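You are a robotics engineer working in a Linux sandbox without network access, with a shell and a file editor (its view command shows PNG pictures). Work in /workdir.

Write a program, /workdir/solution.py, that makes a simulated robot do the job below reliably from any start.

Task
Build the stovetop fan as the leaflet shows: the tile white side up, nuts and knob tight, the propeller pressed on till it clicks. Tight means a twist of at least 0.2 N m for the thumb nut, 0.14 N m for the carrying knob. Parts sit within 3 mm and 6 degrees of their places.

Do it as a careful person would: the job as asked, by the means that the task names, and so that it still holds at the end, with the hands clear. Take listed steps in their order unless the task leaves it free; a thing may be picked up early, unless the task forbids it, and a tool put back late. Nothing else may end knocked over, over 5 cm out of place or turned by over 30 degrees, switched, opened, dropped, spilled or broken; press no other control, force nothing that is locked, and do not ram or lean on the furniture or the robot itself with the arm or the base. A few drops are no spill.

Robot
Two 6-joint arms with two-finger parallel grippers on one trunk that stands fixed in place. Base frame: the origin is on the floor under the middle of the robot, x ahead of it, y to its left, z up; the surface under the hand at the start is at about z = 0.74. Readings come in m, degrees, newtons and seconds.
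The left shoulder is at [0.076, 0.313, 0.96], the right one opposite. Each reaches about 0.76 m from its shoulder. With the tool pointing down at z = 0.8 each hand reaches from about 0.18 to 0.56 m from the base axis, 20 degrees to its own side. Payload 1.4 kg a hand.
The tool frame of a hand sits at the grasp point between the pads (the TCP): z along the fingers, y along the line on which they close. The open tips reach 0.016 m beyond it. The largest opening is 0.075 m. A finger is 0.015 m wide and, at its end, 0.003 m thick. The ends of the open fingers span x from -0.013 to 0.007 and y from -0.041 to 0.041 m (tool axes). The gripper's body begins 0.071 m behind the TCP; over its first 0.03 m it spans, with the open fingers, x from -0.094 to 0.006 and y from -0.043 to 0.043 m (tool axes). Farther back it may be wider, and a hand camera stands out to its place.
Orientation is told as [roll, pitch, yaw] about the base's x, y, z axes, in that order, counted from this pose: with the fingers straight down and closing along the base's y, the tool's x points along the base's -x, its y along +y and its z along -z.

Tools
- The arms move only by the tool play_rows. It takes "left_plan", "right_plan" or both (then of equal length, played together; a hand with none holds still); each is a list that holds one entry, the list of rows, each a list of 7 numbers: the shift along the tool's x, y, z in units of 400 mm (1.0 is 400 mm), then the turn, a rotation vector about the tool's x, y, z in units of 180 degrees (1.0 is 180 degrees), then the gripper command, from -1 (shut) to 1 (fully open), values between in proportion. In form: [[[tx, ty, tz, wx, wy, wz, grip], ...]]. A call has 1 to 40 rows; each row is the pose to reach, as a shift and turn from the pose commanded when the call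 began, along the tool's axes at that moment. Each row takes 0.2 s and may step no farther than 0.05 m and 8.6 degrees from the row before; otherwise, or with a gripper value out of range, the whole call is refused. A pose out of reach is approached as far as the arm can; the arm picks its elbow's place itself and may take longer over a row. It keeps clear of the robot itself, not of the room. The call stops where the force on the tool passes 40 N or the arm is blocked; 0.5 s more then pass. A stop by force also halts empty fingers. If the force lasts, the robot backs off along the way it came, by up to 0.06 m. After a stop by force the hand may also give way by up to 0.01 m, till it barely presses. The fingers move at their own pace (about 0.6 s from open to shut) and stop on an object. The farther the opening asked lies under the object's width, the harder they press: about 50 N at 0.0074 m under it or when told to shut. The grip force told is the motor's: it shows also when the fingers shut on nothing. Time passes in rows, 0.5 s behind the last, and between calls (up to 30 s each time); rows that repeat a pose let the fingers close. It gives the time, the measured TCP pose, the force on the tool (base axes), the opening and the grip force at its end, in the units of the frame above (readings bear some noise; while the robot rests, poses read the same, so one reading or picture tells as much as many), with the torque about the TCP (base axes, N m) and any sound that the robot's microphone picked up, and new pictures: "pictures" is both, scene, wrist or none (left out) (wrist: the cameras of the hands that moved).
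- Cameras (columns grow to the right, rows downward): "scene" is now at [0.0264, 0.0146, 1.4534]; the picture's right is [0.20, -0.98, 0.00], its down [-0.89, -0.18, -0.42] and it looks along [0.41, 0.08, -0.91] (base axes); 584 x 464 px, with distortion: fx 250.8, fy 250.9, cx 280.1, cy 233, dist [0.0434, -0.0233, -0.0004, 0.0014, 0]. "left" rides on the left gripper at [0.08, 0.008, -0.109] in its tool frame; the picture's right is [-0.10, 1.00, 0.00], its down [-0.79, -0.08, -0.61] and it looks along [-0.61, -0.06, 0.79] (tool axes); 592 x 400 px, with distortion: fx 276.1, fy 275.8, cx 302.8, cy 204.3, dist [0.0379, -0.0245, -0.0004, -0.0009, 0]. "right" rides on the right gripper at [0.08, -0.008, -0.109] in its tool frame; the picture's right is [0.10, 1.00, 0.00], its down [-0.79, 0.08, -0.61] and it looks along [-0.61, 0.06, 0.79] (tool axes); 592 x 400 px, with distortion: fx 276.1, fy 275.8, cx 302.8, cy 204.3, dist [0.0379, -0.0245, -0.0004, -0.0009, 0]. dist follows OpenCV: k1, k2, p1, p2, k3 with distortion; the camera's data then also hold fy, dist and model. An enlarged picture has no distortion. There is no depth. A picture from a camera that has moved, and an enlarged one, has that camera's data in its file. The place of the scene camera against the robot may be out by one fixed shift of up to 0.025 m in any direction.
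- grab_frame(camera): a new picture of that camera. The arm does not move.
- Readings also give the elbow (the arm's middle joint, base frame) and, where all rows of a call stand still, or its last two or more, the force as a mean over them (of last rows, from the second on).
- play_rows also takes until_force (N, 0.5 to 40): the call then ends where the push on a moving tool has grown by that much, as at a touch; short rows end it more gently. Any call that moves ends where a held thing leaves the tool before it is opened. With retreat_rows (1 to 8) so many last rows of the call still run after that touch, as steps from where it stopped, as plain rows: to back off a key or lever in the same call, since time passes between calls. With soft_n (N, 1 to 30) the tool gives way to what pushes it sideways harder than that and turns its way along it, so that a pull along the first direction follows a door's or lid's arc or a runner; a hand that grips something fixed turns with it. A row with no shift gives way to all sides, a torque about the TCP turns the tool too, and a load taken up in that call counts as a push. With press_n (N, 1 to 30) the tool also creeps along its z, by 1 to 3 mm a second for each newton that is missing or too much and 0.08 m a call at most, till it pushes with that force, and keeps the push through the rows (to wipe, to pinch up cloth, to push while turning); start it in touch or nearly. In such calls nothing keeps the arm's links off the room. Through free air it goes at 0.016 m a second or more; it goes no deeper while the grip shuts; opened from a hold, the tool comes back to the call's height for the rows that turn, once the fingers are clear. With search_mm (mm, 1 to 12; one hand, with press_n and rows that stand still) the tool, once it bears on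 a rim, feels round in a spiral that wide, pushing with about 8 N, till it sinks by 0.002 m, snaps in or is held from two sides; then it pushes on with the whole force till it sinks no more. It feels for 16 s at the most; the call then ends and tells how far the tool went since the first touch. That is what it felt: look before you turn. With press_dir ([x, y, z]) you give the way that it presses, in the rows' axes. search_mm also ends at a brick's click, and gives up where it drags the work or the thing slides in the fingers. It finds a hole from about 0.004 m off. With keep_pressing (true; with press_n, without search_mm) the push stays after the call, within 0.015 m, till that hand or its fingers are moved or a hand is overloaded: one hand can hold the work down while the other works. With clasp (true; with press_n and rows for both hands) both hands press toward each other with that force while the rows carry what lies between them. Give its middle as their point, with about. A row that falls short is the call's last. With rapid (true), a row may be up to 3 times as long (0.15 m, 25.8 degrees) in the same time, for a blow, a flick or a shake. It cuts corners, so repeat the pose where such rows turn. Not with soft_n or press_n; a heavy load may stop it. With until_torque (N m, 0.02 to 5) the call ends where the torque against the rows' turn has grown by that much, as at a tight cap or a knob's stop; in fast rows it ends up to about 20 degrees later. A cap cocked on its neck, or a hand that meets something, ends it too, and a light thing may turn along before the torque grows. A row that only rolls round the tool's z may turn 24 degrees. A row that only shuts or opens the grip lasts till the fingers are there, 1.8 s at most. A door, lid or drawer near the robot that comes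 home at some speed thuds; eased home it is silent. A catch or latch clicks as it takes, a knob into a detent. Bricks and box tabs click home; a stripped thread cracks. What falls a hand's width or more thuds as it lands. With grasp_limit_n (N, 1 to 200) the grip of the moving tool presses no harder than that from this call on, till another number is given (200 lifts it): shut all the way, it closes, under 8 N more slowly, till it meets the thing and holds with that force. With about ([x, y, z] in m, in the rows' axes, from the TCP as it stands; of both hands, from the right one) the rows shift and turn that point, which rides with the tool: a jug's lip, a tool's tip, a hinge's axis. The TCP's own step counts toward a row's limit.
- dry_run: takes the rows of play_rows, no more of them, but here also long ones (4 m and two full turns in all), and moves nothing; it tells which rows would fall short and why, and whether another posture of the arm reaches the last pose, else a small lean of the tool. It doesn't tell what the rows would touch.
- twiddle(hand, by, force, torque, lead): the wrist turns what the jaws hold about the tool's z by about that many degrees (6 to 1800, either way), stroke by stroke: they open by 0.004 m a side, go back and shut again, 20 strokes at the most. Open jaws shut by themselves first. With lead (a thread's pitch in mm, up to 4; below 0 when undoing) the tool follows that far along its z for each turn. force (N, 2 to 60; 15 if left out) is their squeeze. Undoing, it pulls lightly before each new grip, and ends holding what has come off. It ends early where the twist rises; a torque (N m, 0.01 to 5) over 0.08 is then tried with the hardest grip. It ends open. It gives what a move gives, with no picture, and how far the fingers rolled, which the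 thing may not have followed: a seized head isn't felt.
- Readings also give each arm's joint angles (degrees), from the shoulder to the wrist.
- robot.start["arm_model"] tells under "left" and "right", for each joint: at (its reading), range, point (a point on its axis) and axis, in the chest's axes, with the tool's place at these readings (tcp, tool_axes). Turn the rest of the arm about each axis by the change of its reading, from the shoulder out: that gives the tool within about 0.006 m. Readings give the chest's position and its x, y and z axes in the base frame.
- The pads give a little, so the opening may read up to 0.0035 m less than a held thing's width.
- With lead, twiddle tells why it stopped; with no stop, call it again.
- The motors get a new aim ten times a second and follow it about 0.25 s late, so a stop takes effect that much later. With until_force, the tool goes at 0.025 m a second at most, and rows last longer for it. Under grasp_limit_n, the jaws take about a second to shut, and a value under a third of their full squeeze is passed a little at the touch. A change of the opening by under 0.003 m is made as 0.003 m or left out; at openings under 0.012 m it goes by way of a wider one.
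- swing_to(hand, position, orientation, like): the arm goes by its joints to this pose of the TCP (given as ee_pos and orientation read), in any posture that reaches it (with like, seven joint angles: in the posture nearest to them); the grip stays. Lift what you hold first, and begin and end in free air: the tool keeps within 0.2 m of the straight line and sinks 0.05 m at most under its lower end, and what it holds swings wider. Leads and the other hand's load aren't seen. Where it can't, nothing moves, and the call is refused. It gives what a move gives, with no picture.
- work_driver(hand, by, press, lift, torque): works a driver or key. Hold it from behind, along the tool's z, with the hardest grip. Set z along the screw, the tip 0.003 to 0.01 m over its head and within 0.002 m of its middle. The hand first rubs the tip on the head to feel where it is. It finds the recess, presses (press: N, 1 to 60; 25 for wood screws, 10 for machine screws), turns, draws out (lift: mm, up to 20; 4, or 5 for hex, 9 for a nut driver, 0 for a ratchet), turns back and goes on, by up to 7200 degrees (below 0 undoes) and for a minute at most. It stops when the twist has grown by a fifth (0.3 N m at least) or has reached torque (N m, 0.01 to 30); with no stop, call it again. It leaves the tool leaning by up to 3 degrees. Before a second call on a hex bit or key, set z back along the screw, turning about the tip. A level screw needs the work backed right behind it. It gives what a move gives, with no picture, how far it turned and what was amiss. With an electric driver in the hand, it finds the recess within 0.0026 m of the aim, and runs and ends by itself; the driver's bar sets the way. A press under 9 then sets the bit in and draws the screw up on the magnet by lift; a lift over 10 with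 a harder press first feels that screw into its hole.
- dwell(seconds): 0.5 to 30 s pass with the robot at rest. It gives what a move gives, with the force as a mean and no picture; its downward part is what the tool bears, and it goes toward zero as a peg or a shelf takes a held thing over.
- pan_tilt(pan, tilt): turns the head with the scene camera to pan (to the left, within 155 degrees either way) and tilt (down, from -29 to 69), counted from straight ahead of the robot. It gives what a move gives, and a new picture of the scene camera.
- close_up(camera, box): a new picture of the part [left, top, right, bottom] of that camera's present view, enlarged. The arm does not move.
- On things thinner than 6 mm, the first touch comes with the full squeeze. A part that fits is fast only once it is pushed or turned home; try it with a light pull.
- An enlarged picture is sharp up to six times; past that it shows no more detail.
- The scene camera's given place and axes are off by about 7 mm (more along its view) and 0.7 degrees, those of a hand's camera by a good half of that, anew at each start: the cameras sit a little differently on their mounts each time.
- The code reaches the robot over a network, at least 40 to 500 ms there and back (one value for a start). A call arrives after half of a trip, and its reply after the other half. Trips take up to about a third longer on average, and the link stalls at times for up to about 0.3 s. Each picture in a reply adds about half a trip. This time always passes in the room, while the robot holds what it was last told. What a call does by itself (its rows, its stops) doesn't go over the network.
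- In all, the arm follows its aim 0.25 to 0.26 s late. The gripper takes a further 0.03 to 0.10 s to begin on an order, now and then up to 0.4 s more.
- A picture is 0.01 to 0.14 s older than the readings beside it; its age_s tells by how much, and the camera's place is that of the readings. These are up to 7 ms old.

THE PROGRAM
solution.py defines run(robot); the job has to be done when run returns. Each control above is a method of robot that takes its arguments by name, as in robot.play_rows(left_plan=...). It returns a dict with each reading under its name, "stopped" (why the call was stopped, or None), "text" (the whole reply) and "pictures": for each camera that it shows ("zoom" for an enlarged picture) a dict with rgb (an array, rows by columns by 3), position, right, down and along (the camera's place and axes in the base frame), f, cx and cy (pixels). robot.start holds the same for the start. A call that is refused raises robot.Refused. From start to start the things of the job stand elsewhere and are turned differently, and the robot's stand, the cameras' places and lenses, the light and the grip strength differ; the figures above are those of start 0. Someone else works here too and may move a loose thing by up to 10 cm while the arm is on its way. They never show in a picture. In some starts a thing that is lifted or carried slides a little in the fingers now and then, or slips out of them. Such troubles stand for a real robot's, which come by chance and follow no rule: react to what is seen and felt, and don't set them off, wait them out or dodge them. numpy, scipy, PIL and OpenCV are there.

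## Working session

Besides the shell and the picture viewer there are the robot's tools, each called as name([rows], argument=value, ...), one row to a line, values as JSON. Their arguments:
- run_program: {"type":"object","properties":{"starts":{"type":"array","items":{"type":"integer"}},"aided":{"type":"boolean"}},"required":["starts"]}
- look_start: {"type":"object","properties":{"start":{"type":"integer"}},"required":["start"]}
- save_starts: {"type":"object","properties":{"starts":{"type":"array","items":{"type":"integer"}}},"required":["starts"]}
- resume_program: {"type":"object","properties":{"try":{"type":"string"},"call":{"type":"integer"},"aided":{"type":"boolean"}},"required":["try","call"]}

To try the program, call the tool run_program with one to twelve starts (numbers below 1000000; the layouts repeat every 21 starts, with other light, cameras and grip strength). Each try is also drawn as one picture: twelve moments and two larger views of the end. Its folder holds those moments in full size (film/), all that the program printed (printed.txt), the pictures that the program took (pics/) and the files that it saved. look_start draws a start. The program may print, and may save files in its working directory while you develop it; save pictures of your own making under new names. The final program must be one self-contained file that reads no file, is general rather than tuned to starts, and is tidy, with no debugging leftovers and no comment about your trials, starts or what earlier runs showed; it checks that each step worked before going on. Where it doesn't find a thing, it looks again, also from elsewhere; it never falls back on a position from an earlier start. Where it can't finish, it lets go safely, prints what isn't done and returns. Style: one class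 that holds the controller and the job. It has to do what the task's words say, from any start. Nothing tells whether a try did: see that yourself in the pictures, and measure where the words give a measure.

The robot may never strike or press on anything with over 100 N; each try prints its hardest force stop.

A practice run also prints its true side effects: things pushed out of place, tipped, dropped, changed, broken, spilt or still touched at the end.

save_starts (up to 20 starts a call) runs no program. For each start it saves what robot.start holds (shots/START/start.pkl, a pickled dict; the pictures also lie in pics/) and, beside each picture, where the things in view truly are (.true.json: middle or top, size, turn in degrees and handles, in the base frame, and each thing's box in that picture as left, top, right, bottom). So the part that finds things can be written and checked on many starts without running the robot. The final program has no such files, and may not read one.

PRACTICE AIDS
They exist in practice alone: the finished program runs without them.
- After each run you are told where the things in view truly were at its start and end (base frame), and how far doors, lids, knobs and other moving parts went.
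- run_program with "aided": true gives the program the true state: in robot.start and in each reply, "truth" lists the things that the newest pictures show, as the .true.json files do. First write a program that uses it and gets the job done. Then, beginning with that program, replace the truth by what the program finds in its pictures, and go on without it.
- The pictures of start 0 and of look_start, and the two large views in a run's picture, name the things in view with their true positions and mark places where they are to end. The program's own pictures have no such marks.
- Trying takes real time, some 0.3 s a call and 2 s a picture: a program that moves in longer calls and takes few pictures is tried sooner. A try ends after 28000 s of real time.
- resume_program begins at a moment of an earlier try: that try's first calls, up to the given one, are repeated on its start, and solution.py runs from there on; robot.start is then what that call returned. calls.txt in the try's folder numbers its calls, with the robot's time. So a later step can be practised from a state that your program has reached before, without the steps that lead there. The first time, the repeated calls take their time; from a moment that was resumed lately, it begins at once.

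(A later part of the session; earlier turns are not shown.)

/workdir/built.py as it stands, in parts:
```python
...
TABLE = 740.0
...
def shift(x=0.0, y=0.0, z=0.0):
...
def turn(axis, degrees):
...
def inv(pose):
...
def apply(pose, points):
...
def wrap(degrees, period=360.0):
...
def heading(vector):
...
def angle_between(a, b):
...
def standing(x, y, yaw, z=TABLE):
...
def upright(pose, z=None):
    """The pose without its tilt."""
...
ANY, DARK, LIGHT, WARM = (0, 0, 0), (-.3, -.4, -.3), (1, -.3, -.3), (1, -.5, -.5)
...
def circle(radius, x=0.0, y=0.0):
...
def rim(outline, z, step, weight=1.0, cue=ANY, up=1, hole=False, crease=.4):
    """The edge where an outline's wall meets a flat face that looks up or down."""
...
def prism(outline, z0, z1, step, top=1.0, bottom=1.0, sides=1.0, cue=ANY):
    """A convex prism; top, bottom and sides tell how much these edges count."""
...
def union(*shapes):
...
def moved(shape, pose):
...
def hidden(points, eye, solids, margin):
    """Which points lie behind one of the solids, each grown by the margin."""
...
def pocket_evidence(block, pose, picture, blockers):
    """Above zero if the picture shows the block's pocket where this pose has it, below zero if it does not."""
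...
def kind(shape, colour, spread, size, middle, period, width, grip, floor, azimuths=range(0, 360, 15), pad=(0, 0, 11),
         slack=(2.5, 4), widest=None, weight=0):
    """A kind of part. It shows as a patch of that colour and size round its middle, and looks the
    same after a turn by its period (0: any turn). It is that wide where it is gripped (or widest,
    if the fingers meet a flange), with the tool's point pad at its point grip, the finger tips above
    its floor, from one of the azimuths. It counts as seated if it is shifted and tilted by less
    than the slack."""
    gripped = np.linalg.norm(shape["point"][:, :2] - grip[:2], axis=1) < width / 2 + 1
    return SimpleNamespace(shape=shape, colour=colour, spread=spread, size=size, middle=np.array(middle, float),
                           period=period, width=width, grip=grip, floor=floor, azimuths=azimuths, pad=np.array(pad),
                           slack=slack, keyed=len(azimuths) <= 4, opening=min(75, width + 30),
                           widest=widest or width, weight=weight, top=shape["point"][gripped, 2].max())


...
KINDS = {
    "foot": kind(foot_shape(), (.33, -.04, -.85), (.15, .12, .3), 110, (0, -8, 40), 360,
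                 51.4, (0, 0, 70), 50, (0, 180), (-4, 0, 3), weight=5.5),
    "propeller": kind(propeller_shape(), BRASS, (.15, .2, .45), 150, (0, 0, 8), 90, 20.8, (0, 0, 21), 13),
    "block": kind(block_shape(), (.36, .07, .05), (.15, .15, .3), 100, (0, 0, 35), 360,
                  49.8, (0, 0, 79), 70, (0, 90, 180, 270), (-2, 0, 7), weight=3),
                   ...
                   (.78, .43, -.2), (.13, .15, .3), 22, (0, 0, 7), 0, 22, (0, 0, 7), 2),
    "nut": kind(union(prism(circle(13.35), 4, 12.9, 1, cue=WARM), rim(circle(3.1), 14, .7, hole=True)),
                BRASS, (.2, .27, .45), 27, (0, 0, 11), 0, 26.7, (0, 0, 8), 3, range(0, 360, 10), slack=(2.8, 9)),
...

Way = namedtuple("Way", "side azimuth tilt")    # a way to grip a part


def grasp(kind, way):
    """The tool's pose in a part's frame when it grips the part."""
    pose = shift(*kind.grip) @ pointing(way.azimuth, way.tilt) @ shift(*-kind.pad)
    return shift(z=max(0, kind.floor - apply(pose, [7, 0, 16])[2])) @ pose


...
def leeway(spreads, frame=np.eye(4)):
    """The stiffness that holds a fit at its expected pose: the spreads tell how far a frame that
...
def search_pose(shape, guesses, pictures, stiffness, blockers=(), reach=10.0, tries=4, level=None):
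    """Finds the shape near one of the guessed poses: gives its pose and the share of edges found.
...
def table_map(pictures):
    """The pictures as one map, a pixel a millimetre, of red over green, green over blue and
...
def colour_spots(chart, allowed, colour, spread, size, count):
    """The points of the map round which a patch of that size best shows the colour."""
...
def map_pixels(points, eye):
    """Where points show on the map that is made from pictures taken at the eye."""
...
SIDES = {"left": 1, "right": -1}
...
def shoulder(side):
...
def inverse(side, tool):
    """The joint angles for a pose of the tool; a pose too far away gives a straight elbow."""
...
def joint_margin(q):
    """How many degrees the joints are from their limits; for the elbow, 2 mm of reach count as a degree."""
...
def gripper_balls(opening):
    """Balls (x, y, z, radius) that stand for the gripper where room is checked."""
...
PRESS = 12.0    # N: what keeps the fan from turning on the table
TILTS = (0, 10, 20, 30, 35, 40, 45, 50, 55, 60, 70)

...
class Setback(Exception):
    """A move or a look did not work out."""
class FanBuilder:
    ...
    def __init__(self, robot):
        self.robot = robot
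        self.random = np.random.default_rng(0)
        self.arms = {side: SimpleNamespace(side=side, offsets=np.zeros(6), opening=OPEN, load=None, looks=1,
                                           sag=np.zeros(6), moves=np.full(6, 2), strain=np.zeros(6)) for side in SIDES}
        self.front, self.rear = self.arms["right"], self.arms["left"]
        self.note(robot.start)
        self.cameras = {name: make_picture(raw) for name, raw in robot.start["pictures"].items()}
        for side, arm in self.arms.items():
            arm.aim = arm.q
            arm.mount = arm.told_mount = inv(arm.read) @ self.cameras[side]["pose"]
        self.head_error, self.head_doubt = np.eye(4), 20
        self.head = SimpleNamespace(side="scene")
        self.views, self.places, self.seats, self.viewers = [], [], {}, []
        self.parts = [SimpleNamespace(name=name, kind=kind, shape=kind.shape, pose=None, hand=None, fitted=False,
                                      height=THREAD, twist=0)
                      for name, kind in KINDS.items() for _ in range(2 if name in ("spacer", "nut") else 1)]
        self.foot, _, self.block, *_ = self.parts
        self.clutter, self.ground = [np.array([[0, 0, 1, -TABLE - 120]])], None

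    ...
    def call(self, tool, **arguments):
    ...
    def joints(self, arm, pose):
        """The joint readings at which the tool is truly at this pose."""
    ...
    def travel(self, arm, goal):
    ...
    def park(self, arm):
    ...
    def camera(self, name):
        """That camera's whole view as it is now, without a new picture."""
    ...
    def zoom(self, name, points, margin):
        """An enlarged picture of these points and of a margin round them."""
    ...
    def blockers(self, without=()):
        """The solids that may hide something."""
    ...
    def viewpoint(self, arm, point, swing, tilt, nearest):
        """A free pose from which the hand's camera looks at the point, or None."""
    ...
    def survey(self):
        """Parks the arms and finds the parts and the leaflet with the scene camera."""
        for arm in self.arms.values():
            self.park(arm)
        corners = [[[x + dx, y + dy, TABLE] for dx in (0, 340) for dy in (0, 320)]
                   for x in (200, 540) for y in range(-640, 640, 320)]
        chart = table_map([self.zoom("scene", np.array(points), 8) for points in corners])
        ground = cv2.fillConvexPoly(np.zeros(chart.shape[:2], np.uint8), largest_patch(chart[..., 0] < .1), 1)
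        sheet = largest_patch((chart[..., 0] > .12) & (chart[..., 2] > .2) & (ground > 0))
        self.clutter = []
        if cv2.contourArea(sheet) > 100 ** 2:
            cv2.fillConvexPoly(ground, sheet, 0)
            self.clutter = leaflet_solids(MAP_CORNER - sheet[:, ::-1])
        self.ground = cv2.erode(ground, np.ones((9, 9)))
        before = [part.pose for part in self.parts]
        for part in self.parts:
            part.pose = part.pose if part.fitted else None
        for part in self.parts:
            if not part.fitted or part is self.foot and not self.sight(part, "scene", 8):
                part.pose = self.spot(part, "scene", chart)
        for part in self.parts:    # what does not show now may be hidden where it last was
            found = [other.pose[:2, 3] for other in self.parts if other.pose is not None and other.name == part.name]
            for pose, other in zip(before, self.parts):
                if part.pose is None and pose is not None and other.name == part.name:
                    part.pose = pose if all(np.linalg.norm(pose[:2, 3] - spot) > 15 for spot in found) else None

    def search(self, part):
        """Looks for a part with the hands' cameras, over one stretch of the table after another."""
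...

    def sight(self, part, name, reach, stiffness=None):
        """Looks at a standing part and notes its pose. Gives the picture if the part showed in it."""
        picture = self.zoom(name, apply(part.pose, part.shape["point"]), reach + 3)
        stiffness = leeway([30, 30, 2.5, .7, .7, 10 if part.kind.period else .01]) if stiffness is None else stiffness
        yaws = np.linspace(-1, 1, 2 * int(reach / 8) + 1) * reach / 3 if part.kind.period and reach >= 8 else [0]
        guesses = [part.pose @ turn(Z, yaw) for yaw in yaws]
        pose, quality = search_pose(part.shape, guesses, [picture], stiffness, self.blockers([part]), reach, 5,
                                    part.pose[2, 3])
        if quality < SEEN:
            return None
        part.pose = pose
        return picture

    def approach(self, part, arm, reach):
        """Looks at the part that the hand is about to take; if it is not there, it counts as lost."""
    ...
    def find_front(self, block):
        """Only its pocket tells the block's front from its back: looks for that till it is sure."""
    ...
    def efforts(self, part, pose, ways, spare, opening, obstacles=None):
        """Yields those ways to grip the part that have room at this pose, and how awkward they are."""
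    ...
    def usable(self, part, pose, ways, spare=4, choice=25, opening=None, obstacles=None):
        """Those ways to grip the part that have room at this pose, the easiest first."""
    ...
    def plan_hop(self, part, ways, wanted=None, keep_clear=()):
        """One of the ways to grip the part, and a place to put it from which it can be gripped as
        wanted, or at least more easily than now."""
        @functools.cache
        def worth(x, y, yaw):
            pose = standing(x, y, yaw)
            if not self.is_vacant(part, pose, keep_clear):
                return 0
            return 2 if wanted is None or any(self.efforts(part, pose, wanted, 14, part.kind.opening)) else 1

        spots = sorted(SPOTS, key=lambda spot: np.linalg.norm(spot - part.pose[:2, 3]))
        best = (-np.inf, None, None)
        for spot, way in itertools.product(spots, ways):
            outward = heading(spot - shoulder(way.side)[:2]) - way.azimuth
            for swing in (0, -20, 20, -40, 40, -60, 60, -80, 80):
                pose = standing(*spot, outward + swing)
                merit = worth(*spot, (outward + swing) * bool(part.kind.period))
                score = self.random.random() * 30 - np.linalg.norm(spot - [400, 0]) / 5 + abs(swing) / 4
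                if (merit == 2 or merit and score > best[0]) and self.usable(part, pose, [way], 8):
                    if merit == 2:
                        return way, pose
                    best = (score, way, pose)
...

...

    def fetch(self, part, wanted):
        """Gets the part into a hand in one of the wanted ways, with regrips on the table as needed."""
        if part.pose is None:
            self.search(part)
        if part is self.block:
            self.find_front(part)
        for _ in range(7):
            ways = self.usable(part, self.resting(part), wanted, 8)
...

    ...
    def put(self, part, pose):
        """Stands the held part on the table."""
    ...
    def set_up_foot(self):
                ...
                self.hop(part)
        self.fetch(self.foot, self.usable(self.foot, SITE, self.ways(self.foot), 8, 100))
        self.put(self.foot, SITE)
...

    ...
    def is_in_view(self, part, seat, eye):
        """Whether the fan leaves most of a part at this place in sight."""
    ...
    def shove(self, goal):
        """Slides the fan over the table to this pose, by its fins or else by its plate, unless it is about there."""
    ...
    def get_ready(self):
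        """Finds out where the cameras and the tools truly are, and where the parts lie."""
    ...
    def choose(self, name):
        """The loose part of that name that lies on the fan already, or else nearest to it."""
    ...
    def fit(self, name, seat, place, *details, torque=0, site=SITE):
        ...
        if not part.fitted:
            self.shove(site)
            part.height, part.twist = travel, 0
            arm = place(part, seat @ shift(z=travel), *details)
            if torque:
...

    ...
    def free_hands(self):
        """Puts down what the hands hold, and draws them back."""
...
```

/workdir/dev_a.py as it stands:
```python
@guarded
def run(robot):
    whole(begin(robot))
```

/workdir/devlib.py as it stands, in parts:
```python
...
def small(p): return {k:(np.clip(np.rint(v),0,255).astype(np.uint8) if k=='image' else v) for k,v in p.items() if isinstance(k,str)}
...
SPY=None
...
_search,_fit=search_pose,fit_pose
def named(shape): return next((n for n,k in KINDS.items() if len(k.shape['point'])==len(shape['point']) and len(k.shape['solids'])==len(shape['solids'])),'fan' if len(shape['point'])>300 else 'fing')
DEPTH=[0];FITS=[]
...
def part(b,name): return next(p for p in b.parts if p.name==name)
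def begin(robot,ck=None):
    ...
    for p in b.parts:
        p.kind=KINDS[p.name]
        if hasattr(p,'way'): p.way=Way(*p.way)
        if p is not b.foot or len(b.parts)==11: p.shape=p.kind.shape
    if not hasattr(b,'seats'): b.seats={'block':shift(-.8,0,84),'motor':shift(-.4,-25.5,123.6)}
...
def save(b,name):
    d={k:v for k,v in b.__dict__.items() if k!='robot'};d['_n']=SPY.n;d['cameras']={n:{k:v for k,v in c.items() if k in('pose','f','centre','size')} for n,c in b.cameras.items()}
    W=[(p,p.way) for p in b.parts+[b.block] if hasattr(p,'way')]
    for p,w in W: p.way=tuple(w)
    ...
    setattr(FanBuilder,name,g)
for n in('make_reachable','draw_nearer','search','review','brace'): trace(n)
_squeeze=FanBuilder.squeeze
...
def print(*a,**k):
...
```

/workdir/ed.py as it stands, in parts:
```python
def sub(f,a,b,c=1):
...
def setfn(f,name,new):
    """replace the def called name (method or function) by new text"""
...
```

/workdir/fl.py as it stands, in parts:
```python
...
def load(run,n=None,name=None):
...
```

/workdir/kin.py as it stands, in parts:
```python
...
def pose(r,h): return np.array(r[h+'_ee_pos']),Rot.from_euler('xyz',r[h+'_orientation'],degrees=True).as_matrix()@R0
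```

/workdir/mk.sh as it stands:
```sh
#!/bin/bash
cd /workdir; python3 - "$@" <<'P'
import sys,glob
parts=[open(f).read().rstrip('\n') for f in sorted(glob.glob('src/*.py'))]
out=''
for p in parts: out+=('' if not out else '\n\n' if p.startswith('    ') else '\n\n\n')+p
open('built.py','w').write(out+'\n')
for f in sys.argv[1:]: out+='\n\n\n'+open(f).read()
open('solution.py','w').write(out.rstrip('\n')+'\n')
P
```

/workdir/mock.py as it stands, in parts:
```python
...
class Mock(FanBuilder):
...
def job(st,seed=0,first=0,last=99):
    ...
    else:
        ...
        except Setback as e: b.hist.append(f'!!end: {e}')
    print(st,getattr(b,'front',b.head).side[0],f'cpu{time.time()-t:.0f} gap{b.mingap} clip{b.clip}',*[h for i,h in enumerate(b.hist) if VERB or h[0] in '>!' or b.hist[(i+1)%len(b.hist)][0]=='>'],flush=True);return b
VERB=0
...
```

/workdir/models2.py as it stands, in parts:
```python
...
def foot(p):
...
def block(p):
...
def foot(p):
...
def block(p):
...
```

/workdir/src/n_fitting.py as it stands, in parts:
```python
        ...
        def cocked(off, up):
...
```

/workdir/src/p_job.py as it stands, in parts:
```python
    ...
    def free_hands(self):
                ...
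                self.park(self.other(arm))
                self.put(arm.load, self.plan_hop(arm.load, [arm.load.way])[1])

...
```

```bash
cd /workdir; OMP_NUM_THREADS=1 python3 - <<'E'
import sys;sys.argv=['x']
src=open('mock.py').read().split("if __name__")[0];exec(src)
b=job(1,0,0,6)
p=b.choose('nut')
for x in(-60,60):
    seat=shift(x,0,96.6);entry=seat@shift(z=10.4)
    ways=[w for w in b.ways(p,(30,35,40)) if b.is_in_view(p,entry,(b.foot.pose@entry@grasp(p.kind,w)@b.arms[w.side].mount)[:3,3])]
    ef=dict(b.efforts(p,b.foot.pose@seat,ways,6,p.kind.width+8))
    for w in sorted(ef,key=ef.get)[:9]:
        eye=(seat@grasp(p.kind,w)@b.arms[w.side].mount)[:3,3]
        print(x,tuple(w),round(ef[w]),'hidden',hidden(apply(seat,p.shape['point']),eye,b.foot.shape['solids'],-.5).mean().round(2),'eye',eye,b.joints(b.arms[w.side],b.foot.pose@seat@grasp(p.kind,w)))
E
```

```text
1 r cpu7 gap(87, 'block6') clip(0, 'tile3', 'withdraw') foo:l0/0 >(345,20) blo:l90/30 >(540,200)
-60 ('left', 0, 30) 31 hidden 0.0 eye [-190.     7.9  172.5] [ 45.    4.2 131.7  12.6  90.9  -4.4]
-60 ('left', 10, 30) 32 hidden 0.0 eye [-189.4  -14.8  172.5] [ 46.7   4.4 131.4  13.1  96.7   5.8]
-60 ('left', 350, 30) 32 hidden 0.0 eye [-186.6   30.4  172.5] [ 43.3   4.4 131.3  13.3  85.1 -14.6]
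-60 ('left', 20, 30) 34 hidden 0.0 eye [-184.8  -37.   172.5] [ 48.4   5.1 130.3  15.  102.4  16.2]
-60 ('left', 340, 30) 34 hidden 0.0 eye [-179.4   51.9  172.5] [ 41.6   5.3 130.1  15.3  79.5 -24.9]
-60 ('left', 30, 30) 36 hidden 0.0 eye [-176.5  -58.1  172.5] [ 49.9   6.4 128.5  18.  107.6  26.7]
-60 ('left', 0, 35) 36 hidden 0.0 eye [-195.1    7.9  161.2] [ 45.    1.  137.3   5.1  90.8  -4.4]
-60 ('left', 330, 30) 36 hidden 0.0 eye [-168.6   71.8  172.5] [ 40.1   6.6 128.2  18.5  74.3 -35.5]
-60 ('left', 10, 35) 37 hidden 0.0 eye [-194.5  -15.7  161.2] [ 47.3   1.3 136.9   5.8  97.9   5.8]
60 ('right', 150, 30) 42 hidden 0.0 eye [176.2 -57.7 170.7] [ 33.5  31.8  91.6  43.2  58.9 -66.3]
60 ('right', 160, 30) 44 hidden 0.0 eye [184.4 -36.7 170.7] [ 33.2  35.1  86.1  51.1  57.5 -77.9]
60 ('right', 140, 35) 46 hidden 0.0 eye [168.2 -80.2 159.5] [ 32.1  27.5 100.2  31.7  56.5 -55.4]
60 ('right', 170, 30) 47 hidden 0.0 eye [188.9 -14.5 170.7] [ 33.1  38.6  80.1  59.4  57.1 -89.6]
60 ('right', 120, 40) 48 hidden 0.0 eye [ 136.3 -115.9  147.8] [ 32.7  20.2 114.5  10.6  61.7 -32.3]
60 ('right', 150, 35) 48 hidden 0.0 eye [180.5 -60.2 159.5] [ 31.5  31.   94.1  40.7  53.8 -67.5]
60 ('right', 160, 35) 50 hidden 0.0 eye [189.2 -38.4 159.5] [ 31.1  35.1  87.2  50.4  52.3 -79.9]
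60 ('right', 130, 40) 50 hidden 0.0 eye [ 155.2 -100.9  147.8] [ 31.2  22.9 109.7  18.1  56.  -43.7]
60 ('right', 140, 40) 52 hidden 0.0 eye [171.3 -82.8 147.8] [ 30.2  26.4 103.6  27.4  51.7 -55.9]
```

```bash
cd /workdir; python3 - <<'E'
from ed import *
sub('c',"widest=widest or width, weight=weight, top=shape[\"point\"][gripped, 2].max())",
"widest=widest or width, weight=weight, top=shape[\"point\"][gripped, 2].max(),\n                           rest=np.eye(4), onto=None)")
sub('c','''

Way = namedtuple(''','''

def tipped(upright_kind, rest, onto=None, period=360, colour=None):
    """A kind of part as it lies after a fall, turned by rest. Tipped by a quarter turn toward its x,
    it comes to lie as the kind onto, or else upright."""
    base = upright_kind
    rest = shift(*-apply(rest, base.grip)[:2], -apply(rest, base.shape["point"])[:, 2].min()) @ rest
    shape = moved(base.shape, rest)
    middle = shape["point"].mean(0) * [period == 360, period == 360, 1.3]
    fallen = kind(shape, colour or base.colour, base.spread, base.size, middle, period, base.width,
                  apply(rest, base.grip + 2 * Z), 2.5, (0, 180) if period == 360 else base.azimuths, base.pad,
                  widest=base.widest, weight=base.weight)
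    fallen.rest, fallen.onto = rest, onto or base
    return fallen


def ways_to_lie(name):
    """A part upright, and as it may lie after a fall."""
    base, back = KINDS[name], turn(Y, -90)
    if name == "block":
        return [base, *[tipped(base, back @ turn(Z, yaw)) for yaw in (90, -90)]]
    if name == "motor":
        flat = tipped(base, back @ turn(Z, 90))
        return [base, flat, tipped(base, turn(Y, -100) @ turn(Z, 90) @ flat.rest, flat)]
    if name in ("foot", "propeller"):
        return [base]
    on_edge = tipped(base, back)
    return [base, on_edge] + [tipped(base, back @ back, on_edge, base.period)] * (name != "spacer")


LYING = {name: ways_to_lie(name) for name in KINDS}
Way = namedtuple(''')
sub('m','''    def fetch(self, part, wanted):
        """Gets the part into a hand in one of the wanted ways, with regrips on the table as needed."""
        if part.pose is None:
            self.search(part)
        if part is self.block:
            self.find_front(part)
        for _ in range(7):''','''    def tipping_ways(self, kind):
        """The grips from which a fallen part can be tipped over toward where the tool points."""
        return [Way(side, (toward + 180 * (tilt < 0)) % 360, tilt) for side in SIDES for tilt in STEEPEST
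                for toward in (kind.azimuths if kind.period < 360 else [0])]

    def tip_over(self, part):
        """Takes a fallen part with the tool sloping one way, and puts it down with the tool sloping the other way."""
        kind, way = part.kind, self.take(part, self.tipping_ways(part.kind))
        change = turn(Z, way.azimuth + 180 * (way.tilt < 0)) @ kind.rest @ inv(kind.onto.rest)
        part.kind, part.shape, part.in_hand, part.hold = kind.onto, kind.onto.shape, part.in_hand @ change, inv(change) @ part.hold
        part.way = Way(way.side, round(heading(part.hold[:3, 1]) - 90) % 360, STEEPEST[way.tilt > 0])
        self.put_aside(part, self.tipping_ways(part.kind) if part.kind.onto else None)

    def put_aside(self, part, wanted=None):
        """Puts the held part on a vacant place; it may come down a little cocked."""
        pose = self.plan_hop(part, [part.way], wanted)[1] @ grasp(part.kind, part.way) @ part.in_hand
        self.put(part, shift(z=TABLE - apply(pose, part.shape["point"])[:, 2].min()) @ pose)

    def fetch(self, part, wanted):
        """Finds the part, sets it upright if it has fallen over, and takes it in one of the wanted ways."""
        if part.pose is None:
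            self.search(part)
        if part.name in self.fallen:
            self.examine(part)
        while part.kind.onto:
            self.tip_over(part)
        if part is self.block:
            self.find_front(part)
        return self.take(part, wanted)

    def take(self, part, wanted):
        """Gets the part into a hand in one of the wanted ways, with regrips on the table as needed."""
        for _ in range(7):''')
sub('k',"TILTS = (","STEEPEST = (47, -35)    # the tool's tilts at which its camera or its body nearly meet the table\nTILTS = (")
sub('k',"self.views, self.places, self.seats, self.viewers = [], [], {}, []","self.views, self.places, self.seats, self.viewers, self.fallen = [], [], {}, [], set()")
sub('src/p_job.py',"self.put(arm.load, self.plan_hop(arm.load, [arm.load.way])[1])","self.put_aside(arm.load)")
E
grep -n "part.kind\|part.shape" src/n_fitting.py src/p_job.py | head -50
```

```text
src/n_fitting.py:21:        point = apply(inv(self.foot.pose) @ self.tool(arm) @ part.in_hand, part.kind.middle * [1, 1, 0])
src/n_fitting.py:55:        pose, quality = fit_pose(part.shape, held, *known)
src/n_fitting.py:57:            pose, quality = search_pose(part.shape, [held], *known, 15)
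src/n_fitting.py:66:        return goal @ turn(Z, yaw - wrap(yaw, part.kind.period or 1e-3)) @ inv(part.in_hand)
src/n_fitting.py:113:        arm, half = self.bring(part, seat, rise, tilts), part.kind.width / 2
src/n_fitting.py:127:        self.release(arm, part.kind.width + 10)
src/n_fitting.py:165:        points = apply(seat, part.shape["point"][::4])
src/n_fitting.py:172:            part, entry, (self.foot.pose @ entry @ grasp(part.kind, way) @ self.arms[way.side].mount)[:3, 3])]
src/n_fitting.py:174:                  for way in self.usable(part, self.foot.pose @ seat, ways, 6, opening=part.kind.width + 8)[::-1]
src/n_fitting.py:175:                  for yaw in range(0, 360, part.kind.period or part.kind.azimuths.step)}
src/n_fitting.py:198:        fan, point, views = self.foot, apply(seat, part.kind.middle), []
src/n_fitting.py:211:            picture = self.look_at_fan(viewer, point, 4 if swing is None else 15, part.kind.size / 2 + 16)
src/n_fitting.py:216:        pose, quality = fit_pose(part.shape, seat, *known)
src/n_fitting.py:218:            guesses = [seat @ turn(Z, yaw) for yaw in range(0, part.kind.period % 360 or 1, 6)]
src/n_fitting.py:219:            pose, quality = max((pose, quality), search_pose(part.shape, guesses, *known, 8), key=lambda fit: fit[1])
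src/n_fitting.py:225:        seat = seat @ turn(Z, yaw - wrap(yaw, part.kind.period if part.kind.keyed else 1e-3))
src/n_fitting.py:227:        if error is None or not is_seated(part.kind, error):
src/p_job.py:24:        part.fitted = error is not None and is_seated(part.kind, error, travel / 2)
src/p_job.py:41:        fan.shape = union(fan.shape, moved(part.shape, self.seats[name]))
```

```bash
cd /workdir; python3 - <<'E'
from ed import *
sub('k',"STEEPEST = (47, -35)    # the tool's tilts at which its camera or its body nearly meet the table\n","")
sub('src/p_job.py',"self.put_aside(arm.load)","self.put(arm.load, self.plan_hop(arm.load, [arm.load.way])[1])")
s=open('src/m_handling.py').read()
a=s.index('    def tipping_ways');b=s.index('        for _ in range(7):')
s=s[:a]+'''    def tip_over(self, part):
        """Takes a fallen part with the tool sloping one way, and puts it down with the tool sloping the
        other way. Where the slopes fall short of a quarter turn, it comes down a little cocked."""
        way = self.fetch(part, tipping_ways(part.kind))
        change = turn(Z, way.azimuth + 180 * (way.tilt < 0)) @ part.kind.rest @ inv(part.kind.onto.rest)
        part.in_hand, part.hold = part.in_hand @ change, inv(change) @ part.hold
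        self.lay(part, part.kind.onto, part.pose)
        part.way = Way(way.side, round(heading(part.hold[:3, 1]) - 90), steepest(part.kind, wrap(way.tilt + 90, 180) % -90 if way.tilt > 0 else way.tilt + 90))
        place = self.plan_hop(part, [part.way], tipping_ways(part.kind) if part.kind.onto else None)[1]
        pose = place @ grasp(part.kind, part.way) @ part.in_hand
        self.put(part, shift(z=TABLE - apply(pose, part.shape["point"])[:, 2].min()) @ pose)

    def make_ready(self, part):
        """Finds a part that is lost, and sets it upright if it has fallen over."""
        if part.pose is None:
            self.search(part)
        if part.name in self.fallen:
            self.examine(part)
        while part.kind.onto:
            self.tip_over(part)
        if part is self.block:
            self.find_front(part)

    def fetch(self, part, wanted):
        """Gets the part into a hand in one of the wanted ways, with regrips on the table as needed."""
'''+s[b:]
s=s.replace("wrap(way.tilt + 90, 180) % -90 if way.tilt > 0 else way.tilt + 90","way.tilt - 90 * np.sign(way.tilt)")
s=s.replace('''        self.fetch(self.foot, self.usable(''','''        self.make_ready(self.foot)
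        self.fetch(self.foot, self.usable(''')
open('src/m_handling.py','w').write(s)
sub('src/p_job.py',"            self.shove(site)\n","            self.shove(site)\n            self.make_ready(part)\n")
open('src/f_gripper.py','a').write('''

def steepest(kind, most):
    """The tilt, up to the most, at which the gripper's camera or body is about to meet the table."""
    balls = gripper_balls(kind.opening)
    for tilt in np.linspace(most, most / 2, 16):
        if np.min(apply(grasp(kind, Way(None, 0, tilt)), balls[:, :3])[:, 2] - balls[:, 3]) > 1.9:
            break
    return tilt


def tipping_ways(kind):
    """The grips from which a fallen part can be tipped over toward where the tool points."""
    return [Way(side, toward + 180 * (tilt < 0), tilt) for tilt in (steepest(kind, 50), steepest(kind, -42))
            for side in SIDES for toward in (kind.azimuths if kind.period < 360 else [0])]
''')
# looking
s=open('src/l_looking.py').read()
a=s.index('        before = [part.pose for part in self.parts]');b=s.index('    def sight(')
s=s[:a]+'''        before = [(part.name, part.kind, part.pose) for part in self.parts if part.pose is not None]
        self.fallen |= {part.name for part in self.parts if part.pose is None and self.places}
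        for part in self.parts:
            part.pose = part.pose if part.fitted else None
        for part in sorted(self.parts, key=lambda part: part.name in self.fallen):
            if not part.fitted or part is self.foot and not self.sight(part, "scene", 8):
                self.spot(part, "scene", chart)
        for name, kind, pose in before:    # what does not show now may be hidden where it last was
            twins = sorted((part for part in self.parts if part.name == name), key=lambda part: part.pose is not None)
            if twins[0].pose is None and all(part.pose is None or np.abs(part.pose - pose)[:2, 3].max() > 15 for part in twins):
                self.lay(twins[0], kind, pose)

    def lay(self, part, kind, pose):
        """Notes how and where a part lies."""
        part.shape = part.shape if kind is part.kind else kind.shape
        part.kind, part.pose = kind, pose

    def search(self, part):
        """Looks for a part with the hands' cameras, over one stretch of the table after another."""
        self.fallen.add(part.name)
        for arm in self.arms.values():
            self.park(self.other(arm))
            for x, y in ((420, 60), (620, 130), (620, 380), (380, 330)):
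                point = np.array([x, y * SIDES[arm.side], TABLE])
                tool = self.viewpoint(arm, point, 0, 10, 330)
                if tool is not None:
                    self.travel(arm, tool)
                    self.spot(part, arm.side, table_map([self.zoom(arm.side, point[None], 400)]))
                    if part.pose is not None:
                        return
        raise Setback(f"the {part.name} is not to be seen")

    def spot(self, part, name, chart):
        """Tries the likeliest patches of that camera's map for the part, and notes its pose, or None."""
        eye, taken = self.camera(name)["pose"][:3, 3], np.zeros_like(self.ground)
        for other in self.parts:
            if other is not part and other.pose is not None:
                cv2.fillConvexPoly(taken, cv2.convexHull(map_pixels(apply(other.pose, other.shape["point"]), eye)), 1)
        allowed = self.ground > cv2.dilate(taken, np.ones((7, 7)))
        best = (.42 if name == "scene" else .55, KINDS[part.name], None)
        for kind in LYING[part.name] if part.name in self.fallen else [KINDS[part.name]]:
            for point, _ in colour_spots(chart, allowed, kind.colour, kind.spread, kind.size, 4):
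                fit = self.recognise(part, kind, name, point)
                best = max(best, fit, key=lambda fit: fit[0])
                if fit[0] > .66:
                    break
        self.lay(part, *best[1:])

    def recognise(self, part, kind, name, point):
        """Looks toward a point for the part, lying as that kind. Gives the share of edges found, the kind and the pose."""
        eye = self.camera(name)["pose"][:3, 3]
        point = eye + (point - eye) * (TABLE + kind.middle[2] - eye[2]) / (point[2] - eye[2])
        picture = self.zoom(name, point[None], kind.size + 20)
        guesses = [shift(*point) @ turn(Z, yaw) @ shift(*-kind.middle)
                   for yaw in np.arange(0, max(kind.period, 1), 8 if kind.size > 50 else 12)]
        pose, quality = search_pose(part.shape if part is self.foot else kind.shape, guesses, [picture],
                                    leeway([50, 50, self.head_doubt, .5, .5, 10]), self.blockers([part]),
                                    reach=8 + kind.size / 4, tries=8, level=TABLE)
        return quality, kind, pose

'''+s[b:]
open('src/l_looking.py','w').write(s)
setfn('l','find_front','''
    def walk_round(self, part):
        """Takes a hand's camera to one close view of the part after another; yields the arm each time."""
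        arms = sorted(self.arms.values(), key=lambda arm: np.linalg.norm(part.pose[:3, 3] - shoulder(arm.side)))
        for arm, swing in itertools.product(arms, (0, -40, 40)):
            tool = self.viewpoint(arm, apply(part.pose, part.kind.middle), swing, 10, 200)
            if tool is not None:
                self.park(self.other(arm))
                self.travel(arm, tool)
                yield arm

    def examine(self, part):
        """Finds out from close by how a part lies that may have fallen."""
        point, totals = apply(part.pose, part.kind.middle), 0
        for arm in self.walk_round(part) if len(LYING[part.name]) > 1 else ():
            fits = [self.recognise(part, kind, arm.side, point) for kind in LYING[part.name]]
            totals = totals + np.array([fit[0] for fit in fits])
            self.lay(part, *fits[np.argmax(totals)][1:])
            if np.ptp(np.sort(totals)[-2:]) > .08:
                break

    def find_front(self, block):
        """Only its pocket tells the block's front from its back: looks for that till it is sure."""
        evidence = 0
        for arm in self.walk_round(block):
            picture = self.approach(block, arm, 22)
            for sign, yaw in ((1, 0), (-1, 180)):
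                evidence += sign * pocket_evidence(block.shape, block.pose @ turn(Z, yaw), picture, self.blockers([block]))
            if abs(evidence) > 8:
                break
        block.pose = block.pose @ turn(Z, 180 * (evidence < 0))
''')
sub('c','''"nut": kind(union(prism(circle(13.35), 4, 12.9, 1, cue=WARM), rim(circle(3.1), 14, .7, hole=True)),''','''"nut": kind(union(prism(circle(13.35), 4, 12.9, 1, cue=WARM), rim(circle(3.1), 14, .7, hole=True),
                      prism(circle(7.5), 0, 4, 1, top=0, cue=WARM), rim(circle(3.1), 0, .7, hole=True, up=-1)),''')
E
./mk.sh devlib.py dev_a.py; OMP_NUM_THREADS=1 python3 - <<'E'
exec(open('built.py').read())
np.set_printoptions(precision=1,suppress=True)
for n,L in LYING.items():
    for k in L: print(n,k.period,'grip',np.array(k.grip),'mid',k.middle,'top',round(k.top,1),steepest(k,55).round(1),steepest(k,-45).round(1))
E
```

```text
foot 360 grip [ 0  0 70] mid [ 0. -8. 40.] top 76.0 55.0 -45.0
propeller 90 grip [ 0  0 21] mid [0. 0. 8.] top 29.3 53.2 -43.5
block 360 grip [ 0  0 79] mid [ 0.  0. 35.] top 99.3 55.0 -45.0
block 360 grip [-2.  0. 26.] mid [17.   0.  39.9] top 58.7 53.2 -45.0
block 360 grip [-2.   0.  32.7] mid [17.  -0.  36.4] top 58.6 55.0 -45.0
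motor 360 grip [  0 -18  15] mid [  0. -14.  20.] top 30.0 51.3 -40.5
motor 360 grip [-2.  0. 18.] mid [-0.3 -0.  30. ] top 42.7 51.3 -42.0
motor 360 grip [ 0. -2. 16.] mid [-5.  -0.3 19.7] top 37.7 51.3 -40.5
tile 90 grip [0 0 7] mid [0. 0. 9.] top 10.2 49.5 -22.5
tile 360 grip [-2.   0.  20.1] mid [ 1.8  0.  26.1] top 40.2 53.2 -43.5
tile 90 grip [-0.   0.   1.2] mid [-0.   0.   6.5] top 9.9 49.5 -22.5
thermometer 0 grip [0 0 9] mid [ 0.  0. 14.] top 14.5 49.5 -37.5
thermometer 360 grip [-2.  0. 19.] mid [ 1.6  0.  24.7] top 38.0 53.2 -43.5
thermometer 0 grip [-0.   0.   3.5] mid [0.  0.  9.2] top 14.5 49.5 -22.5
knob 0 grip [ 0  0 18] mid [ 0.  0. 21.] top 25.1 53.2 -42.0
knob 360 grip [-2.   0.  14.9] mid [ 5.3  0.  19.4] top 29.8 51.3 -40.5
knob 0 grip [-0.   0.   5.1] mid [ 0.   0.  16.1] top 25.1 49.5 -22.5
spacer 0 grip [0 0 7] mid [0. 0. 7.] top 9.5 49.5 -22.5
spacer 360 grip [-2.   0.  10.9] mid [ 2.  -0.  14.2] top 21.9 49.5 -39.0
nut 0 grip [0 0 8] mid [ 0.  0. 11.] top 14.0 49.5 -22.5
nut 360 grip [-2.   0.  13.3] mid [ 1.5 -0.  17.4] top 26.7 49.5 -40.5
nut 0 grip [-0.  0.  4.] mid [ 0.  -0.   9.7] top 14.0 49.5 -22.5
```

```bash
cd /workdir; python3 - <<'E'
from ed import *
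sub('c',"apply(rest, base.grip + 2 * Z), 2.5,","apply(rest, base.grip) + 2 * (-X if period == 360 else Z), 2.5,")
sub('c',"kind.floor - apply(pose, [7, 0, 16])[2])","kind.floor - apply(pose, [[7, 0, 16], [-4.3, 0, 16]])[:, 2].min())")
E
cat >> devlib.py <<'E'
def knock(b,p,target):
    """dev only: tips an upright or lying part so that it lies as target"""
    import copy
    cur=p.kind
    # rotate cur's frame about Z so that a forward quarter turn gives target (up to yaw)
    for yaw in range(0,360,90):
        R=turn(Y,90)@turn(Z,yaw)@cur.rest@inv(target.rest)
        if R[2,2]>.97: break
    else: raise Exception('no quarter turn')
    k=tipped(KINDS[p.name],turn(Z,yaw)@cur.rest,target,cur.period if cur.period<360 else 360)
    if cur.onto is None: k.floor=cur.floor
    b.lay(p,k,p.pose@cur.rest@inv(k.rest));b.tip_over(p)
E
sed -i 's/        p.kind=KINDS\[p.name\]$/        p.kind=LYING[p.name][getattr(p,"lie",0)]/; s/    if not hasattr(b,.viewers.):/    if not hasattr(b,"fallen"): b.fallen=set()\n&/' devlib.py
python3 - <<'E'
s=open('/workdir/devlib.py').read()
s=s.replace("    W=[(p,p.way)","    for p in b.parts: p.lie=next((i for i,k in enumerate(LYING[p.name]) if k is p.kind),0)\n    W=[(p,p.way)")
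s=s.replace("for n in('make_reachable',","for n in('tip_over','examine','make_reachable',")
s=s.replace("def named(shape): return next((n for n,k in KINDS.items() if len(k.shape['point'])==len(shape['point']) and len(k.shape['solids'])==len(shape['solids'])),","def named(shape): return next((n+'-'*i for n in LYING for i,k in enumerate(LYING[n]) if k.shape is shape),")
s=s.replace("if p is not b.foot or len(b.parts)==11: p.shape=p.kind.shape","if p is not b.foot or len(b.parts)==11: p.shape=p.kind.shape")
open('/workdir/devlib.py','w').write(s)
E
./mk.sh devlib.py dev_a.py; cat > tmp/mk2.py <<'E'
import sys;A=sys.argv[1:];sys.argv=['x']
exec(open('mock.py').read().split("if __name__")[0]);VERB=1
d=open('devlib.py').read();exec(d[d.index('def knock'):])
Mock.examine=lambda s,p:None
for st in map(int,A):
  b=job(st,0,0,1)
  for n in ('nut','knob','tile','thermometer','spacer','block','motor'):
    p=b.choose(n);b.hist=[];t=time.time()
    try:
        for k in LYING[n][1:2] if n=='block' else LYING[n][1:]: knock(b,p,k)
        b.hist.append('||');_p=Mock.put
        def put(s,part,pose): s.hist.append(f'c{angle_between(pose[:3,2],Z):.0f}');_p(s,part,pose)
        Mock.put=put
        while p.kind.onto: b.tip_over(p)
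    except Setback as e: b.hist.append(f'!!{e}')
    Mock.put=_p
    print('  ',*b.hist,f'cpu{time.time()-t:.0f}',b.clip,flush=True)
E
OMP_NUM_THREADS=1 python3 tmp/mk2.py 1 | cut -c1-260
```

```text
1 r cpu2 gap(334, 'foot1') clip(0, 'parts0', 'park') foo:l0/0 >(345,20)
   nut:r420/-37.8 >(380,-320) nut:r180/0 >(380,-320) nut:r180/-40.6 >(380,-320) || nut:r310/-37.8 c2 >(342,-324) nut:r180/-40.6 c0 >(340,-320) cpu4 (33, 'foot1', 'slide')
   kno:r225/50.0 >(330,35) kno:DRAG > kno:DRAG > kno:l180/10 >(340,200) kno:r0/50.0 >(340,-240) || kno:r180/-37.8 c2 >(342,-197) kno:l0/45 c0 >(340,-200) kno:l0/50.0 c0 >(420,120) cpu16 (940, 'foot1', 'pick')
   til:l180/50.0 >(522,414) til:l0/50.0 >(460,400) || til:l360/-37.8 c0 >(419,408) til:l180/-42.0 c0 >(420,400) cpu3 (940, 'foot1', 'pick')
   the:r330/50.0 >(330,24) the:DRAG > the:DRAG > the:l180/20 >(340,200) the:r0/50.0 >(340,-240) || the:r180/-37.8 c0 >(343,-195) the:l0/45 c0 >(340,-200) the:l0/50.0 c1 >(300,160) cpu11 (940, 'foot1', 'pick')
   spa:l195/-37.8 >(499,160) || spa:l0/50.0 c3 >(460,200) cpu1 (940, 'foot1', 'pick')
   blo:l0/50.0 >(411,185) || spa:l285/0 c0 >(540,200) blo:r0/50 c0 >(380,200) blo:r0/50.0 c0 >(340,-400) cpu6 (940, 'foot1', 'pick')
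   mot:r0/50.0 >(420,-229) mot:r0/50.0 >(420,-235) || mot:r180/-40.6 c10 >(416,-240) mot:l0/50.0 c0 >(420,200) cpu7 (940, 'foot1', 'pick')
```

```bash
cd /workdir; sed -i 's/p=b.choose(n);b.hist=\[\]/p=b.choose(n);p.rough=False;b.hist=[]/' tmp/mk2.py; OMP_NUM_THREADS=1 python3 tmp/mk2.py 1 | cut -c1-200
cat > dev_b.py <<'E'
SH=[]
def truth_of(b,p):
    b.call('grab_frame',camera='scene')
    T=[t for t in SPY.truth if t['name'].split()[-1]==p.name]
    t=min(T,key=lambda t:np.linalg.norm(np.array(t['centre'][:2])*1000-p.pose[:2,3]));L('TRUE',p.name,t['centre'],t['yaw'],t['tilt'],t['size']);return t
def shots(b,p):
    k=LYING[p.name].index(p.kind) if False else [x is p.kind for x in LYING[p.name]].index(True)
    for a in b.arms.values(): b.park(a)
    t=truth_of(b,p);pt=apply(p.pose,p.kind.middle)
    SH.append(dict(name=p.name,k=k,cam='scene',pose=p.pose,t=t,pic=small(b.zoom('scene',pt[None],p.kind.size+20))))
    for a in itertools.islice(b.walk_round(p),3):
        SH.append(dict(name=p.name,k=k,cam=a.side,pose=p.pose,t=t,pic=small(b.zoom(a.side,pt[None],p.kind.size+20))))
    pickle.dump(SH,open('shots.pkl','wb'))
@guarded
def run(robot):
    global SEEN
    b=begin(robot);b.get_ready()
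    x=int(round(robot.start['left_ee_pos'][0]*1e4))
    import glob
    st=next(s for s in (1,3,5,8) if int(round(pickle.load(open(f'/workdir/shots/{s}/start.pkl','rb'))['left_ee_pos'][0]*1e4))in range(x-8,x+9))
    SEEN=.25
    for n,idx in {1:[('nut',(1,2)),('block',(1,))],3:[('knob',(1,2)),('block',(2,))],5:[('tile',(1,2)),('spacer',(1,))],8:[('thermometer',(1,2)),('motor',(1,2))]}[st]:
        p=b.choose(n)
        try:
            b.make_ready(p);shots(b,p)
            for i in idx: knock(b,p,LYING[n][i]);shots(b,p)
            while p.kind.onto: b.tip_over(p);truth_of(b,p)
        except Setback as e:
            L('setback',e);b.free_hands();b.survey()
E
./mk.sh devlib.py dev_b.py; python3 -c "
import pickle
for s in (1,3,5,8): print(pickle.load(open(f'shots/{s}/start.pkl','rb'))['left_ee_pos'])"
```

```text
1 r cpu2 gap(334, 'foot1') clip(0, 'parts0', 'park') foo:l0/0 >(345,20)
   nut:r420/-37.8 >(380,-320) nut:r180/0 >(380,-320) nut:r180/-40.6 >(380,-320) || nut:r310/-37.8 c2 >(342,-324) nut:r180/-40.6 c0 >(340,-320) cpu4 (0, 'parts0', 'park')
   kno:r225/50.0 >(340,-241) kno:r180/-40.6 >(340,-240) || kno:r405/-37.8 c2 >(342,-197) kno:l0/45 c0 >(340,-200) kno:l0/50.0 c0 >(420,120) cpu10 (0, 'parts0', 'park')
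   til:l180/50.0 >(418,196) til:l0/0 >(420,200) til:l0/50.0 >(420,200) || til:l180/-37.8 c0 >(344,193) til:r0/50.0 c1 >(340,-240) cpu7 (0, 'parts0', 'park')
   the:r330/50.0 >(420,-359) the:r0/0 >(420,-360) the:r0/50.0 >(420,-400) || the:r180/-37.8 c0 >(383,-395) the:r180/0 c0 >(380,-400) the:r180/-42.0 c0 >(380,-400) cpu5 (0, 'parts0', 'park')
   spa:l195/-37.8 >(499,160) || spa:l0/50.0 c3 >(460,200) cpu2 (0, 'parts0', 'park')
   blo:l0/50.0 >(420,322) || blo:l180/-42.0 c0 >(420,320) cpu2 (0, 'parts0', 'park')
   mot:r0/50.0 >(420,-238) mot:r0/50.0 >(420,-235) || mot:r180/-40.6 c10 >(416,-240) mot:l0/50.0 c0 >(420,440) cpu8 (0, 'parts0', 'park')
[0.2949, 0.4064, 0.9766]
[0.2785, 0.4362, 0.9758]
[0.2909, 0.4213, 0.9755]
[0.2687, 0.4518, 0.9749]
```

```bash
cd /workdir; OMP_NUM_THREADS=1 python3 - <<'E'
exec(open('built.py').read())
np.set_printoptions(precision=0,suppress=True)
k=LYING['thermometer'][1]
for spot in ((380,-400),(460,-300),(340,-200)):
  for sw in (0,40,60,80,95,110):
    o=heading(np.array(spot)-shoulder('right')[:2])+sw
    r=[]
    for t in (50,-42):
        q=inverse('right',standing(*spot,o)@grasp(k,Way('right',0,t)));r+=[q,round(joint_margin(q))]
    print(spot,sw,*r)
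E
```

```text
(380, -400) 0 [-17.  23. 160. -54.  90.   0.] 10 [-17.  93.  18. 111.  90.  -0.] -27
(380, -400) 40 [-33.  24. 148. -26.  51. -43.] 22 [ -5.  76.  52.  90. 108. -22.] -6
(380, -400) 60 [-36.  28. 133.   5.  41. -73.] 35 [  0.  67.  71.  76. 117. -34.] 8
(380, -400) 80 [ -36.   38.  115.   38.   41. -104.] 8 [  5.  57.  91.  58. 125. -50.] 26
(380, -400) 95 [ -35.   45.  101.   58.   45. -123.] -11 [  7.  50. 106.  41. 129. -64.] 43
(380, -400) 110 [ -33.   52.   89.   73.   51. -138.] -26 [  9.  43. 121.  22. 132. -82.] 30
(460, -300) 0 [  0.  29. 145. -44.  90.   0.] 25 [  0.  94.  14. 114.  90.   0.] -30
(460, -300) 40 [-13.  31. 133. -20.  53. -40.] 37 [ 11.  94.  14. 110. 109. -23.] -26
(460, -300) 60 [-15.  36. 118.   9.  42. -68.] 36 [ 15.  88.  26.  98. 118. -36.] -14
(460, -300) 80 [-16.  46.  97.  43.  40. -99.] 13 [ 19.  68.  67.  69. 126. -53.] 15
(460, -300) 95 [ -15.   56.   80.   66.   44. -119.] -7 [ 21.  58.  87.  49. 130. -69.] 35
(460, -300) 110 [ -13.   65.   63.   85.   50. -136.] -24 [ 22.  49. 106.  27. 132. -87.] 25
(340, -200) 0 [ 20.  21. 169. -60.  90.  -0.] 1 [20. 74. 58. 90. 90.  0.] -6
(340, -200) 40 [  1.  19. 156. -28.  49. -46.] 14 [ 33.  67.  72.  80. 108. -21.] 4
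(340, -200) 60 [ -2.  24. 141.   5.  41. -77.] 29 [ 39.  60.  86.  68. 116. -33.] 16
(340, -200) 80 [  -2.   33.  124.   36.   41. -107.] 5 [ 44.  52. 102.  53. 123. -47.] 31
(340, -200) 95 [   0.   40.  112.   54.   46. -125.] -13 [ 47.  46. 115.  38. 128. -61.] 46
(340, -200) 110 [   3.   47.  101.   68.   52. -140.] -28 [ 49.  40. 129.  20. 131. -77.] 35
```

```bash
cd /workdir; python3 - <<'E'
from ed import *
sub('m',"(0, -20, 20, -40, 40, -60, 60, -80, 80)","(0, -20, 20, -40, 40, -60, 60, -70, 70, -85, 85)")
E
./mk.sh devlib.py dev_b.py; OMP_NUM_THREADS=1 python3 tmp/mk2.py 1 | cut -c1-200
```

```text
1 r cpu2 gap(334, 'foot1') clip(0, 'parts0', 'park') foo:l0/0 >(345,20)
   nut:r420/-37.8 >(380,-320) nut:r180/0 >(380,-320) nut:r180/-40.6 >(380,-320) || nut:r310/-37.8 c2 >(381,-324) nut:r180/-40.6 c0 >(380,-320) cpu4 (0, 'parts0', 'park')
   kno:r225/50.0 >(340,-241) kno:l180/40 >(340,-240) kno:r180/-40.6 >(340,-240) || kno:r405/-37.8 c2 >(381,-237) kno:l0/50.0 c0 >(420,120) cpu11 (0, 'parts0', 'park')
   til:l180/50.0 >(418,196) til:l0/0 >(420,200) til:l0/50.0 >(420,200) || til:l90/50.0 c0 >(416,271) til:r0/50.0 c1 >(340,-240) cpu7 (0, 'parts0', 'park')
   the:r330/50.0 >(420,-399) the:r0/0 >(420,-400) the:r0/50.0 >(420,-400) || the:r180/-37.8 c0 >(305,-477) the:r180/-42.0 c0 >(300,-480) cpu8 (0, 'parts0', 'park')
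   spa:l195/-37.8 >(499,160) || spa:l0/50.0 c3 >(460,200) cpu1 (0, 'parts0', 'park')
   blo:l0/50.0 >(460,282) || blo:l180/-42.0 c0 >(460,280) cpu2 (0, 'parts0', 'park')
   mot:r0/50.0 >(420,-402) mot:r180/0 >(420,-400) mot:r180/-42.0 >(415,-399) || mot:r0/50.0 c10 >(417,-403) mot:r0/50.0 c0 >(420,-400) cpu5 (0, 'parts0', 'park')
```

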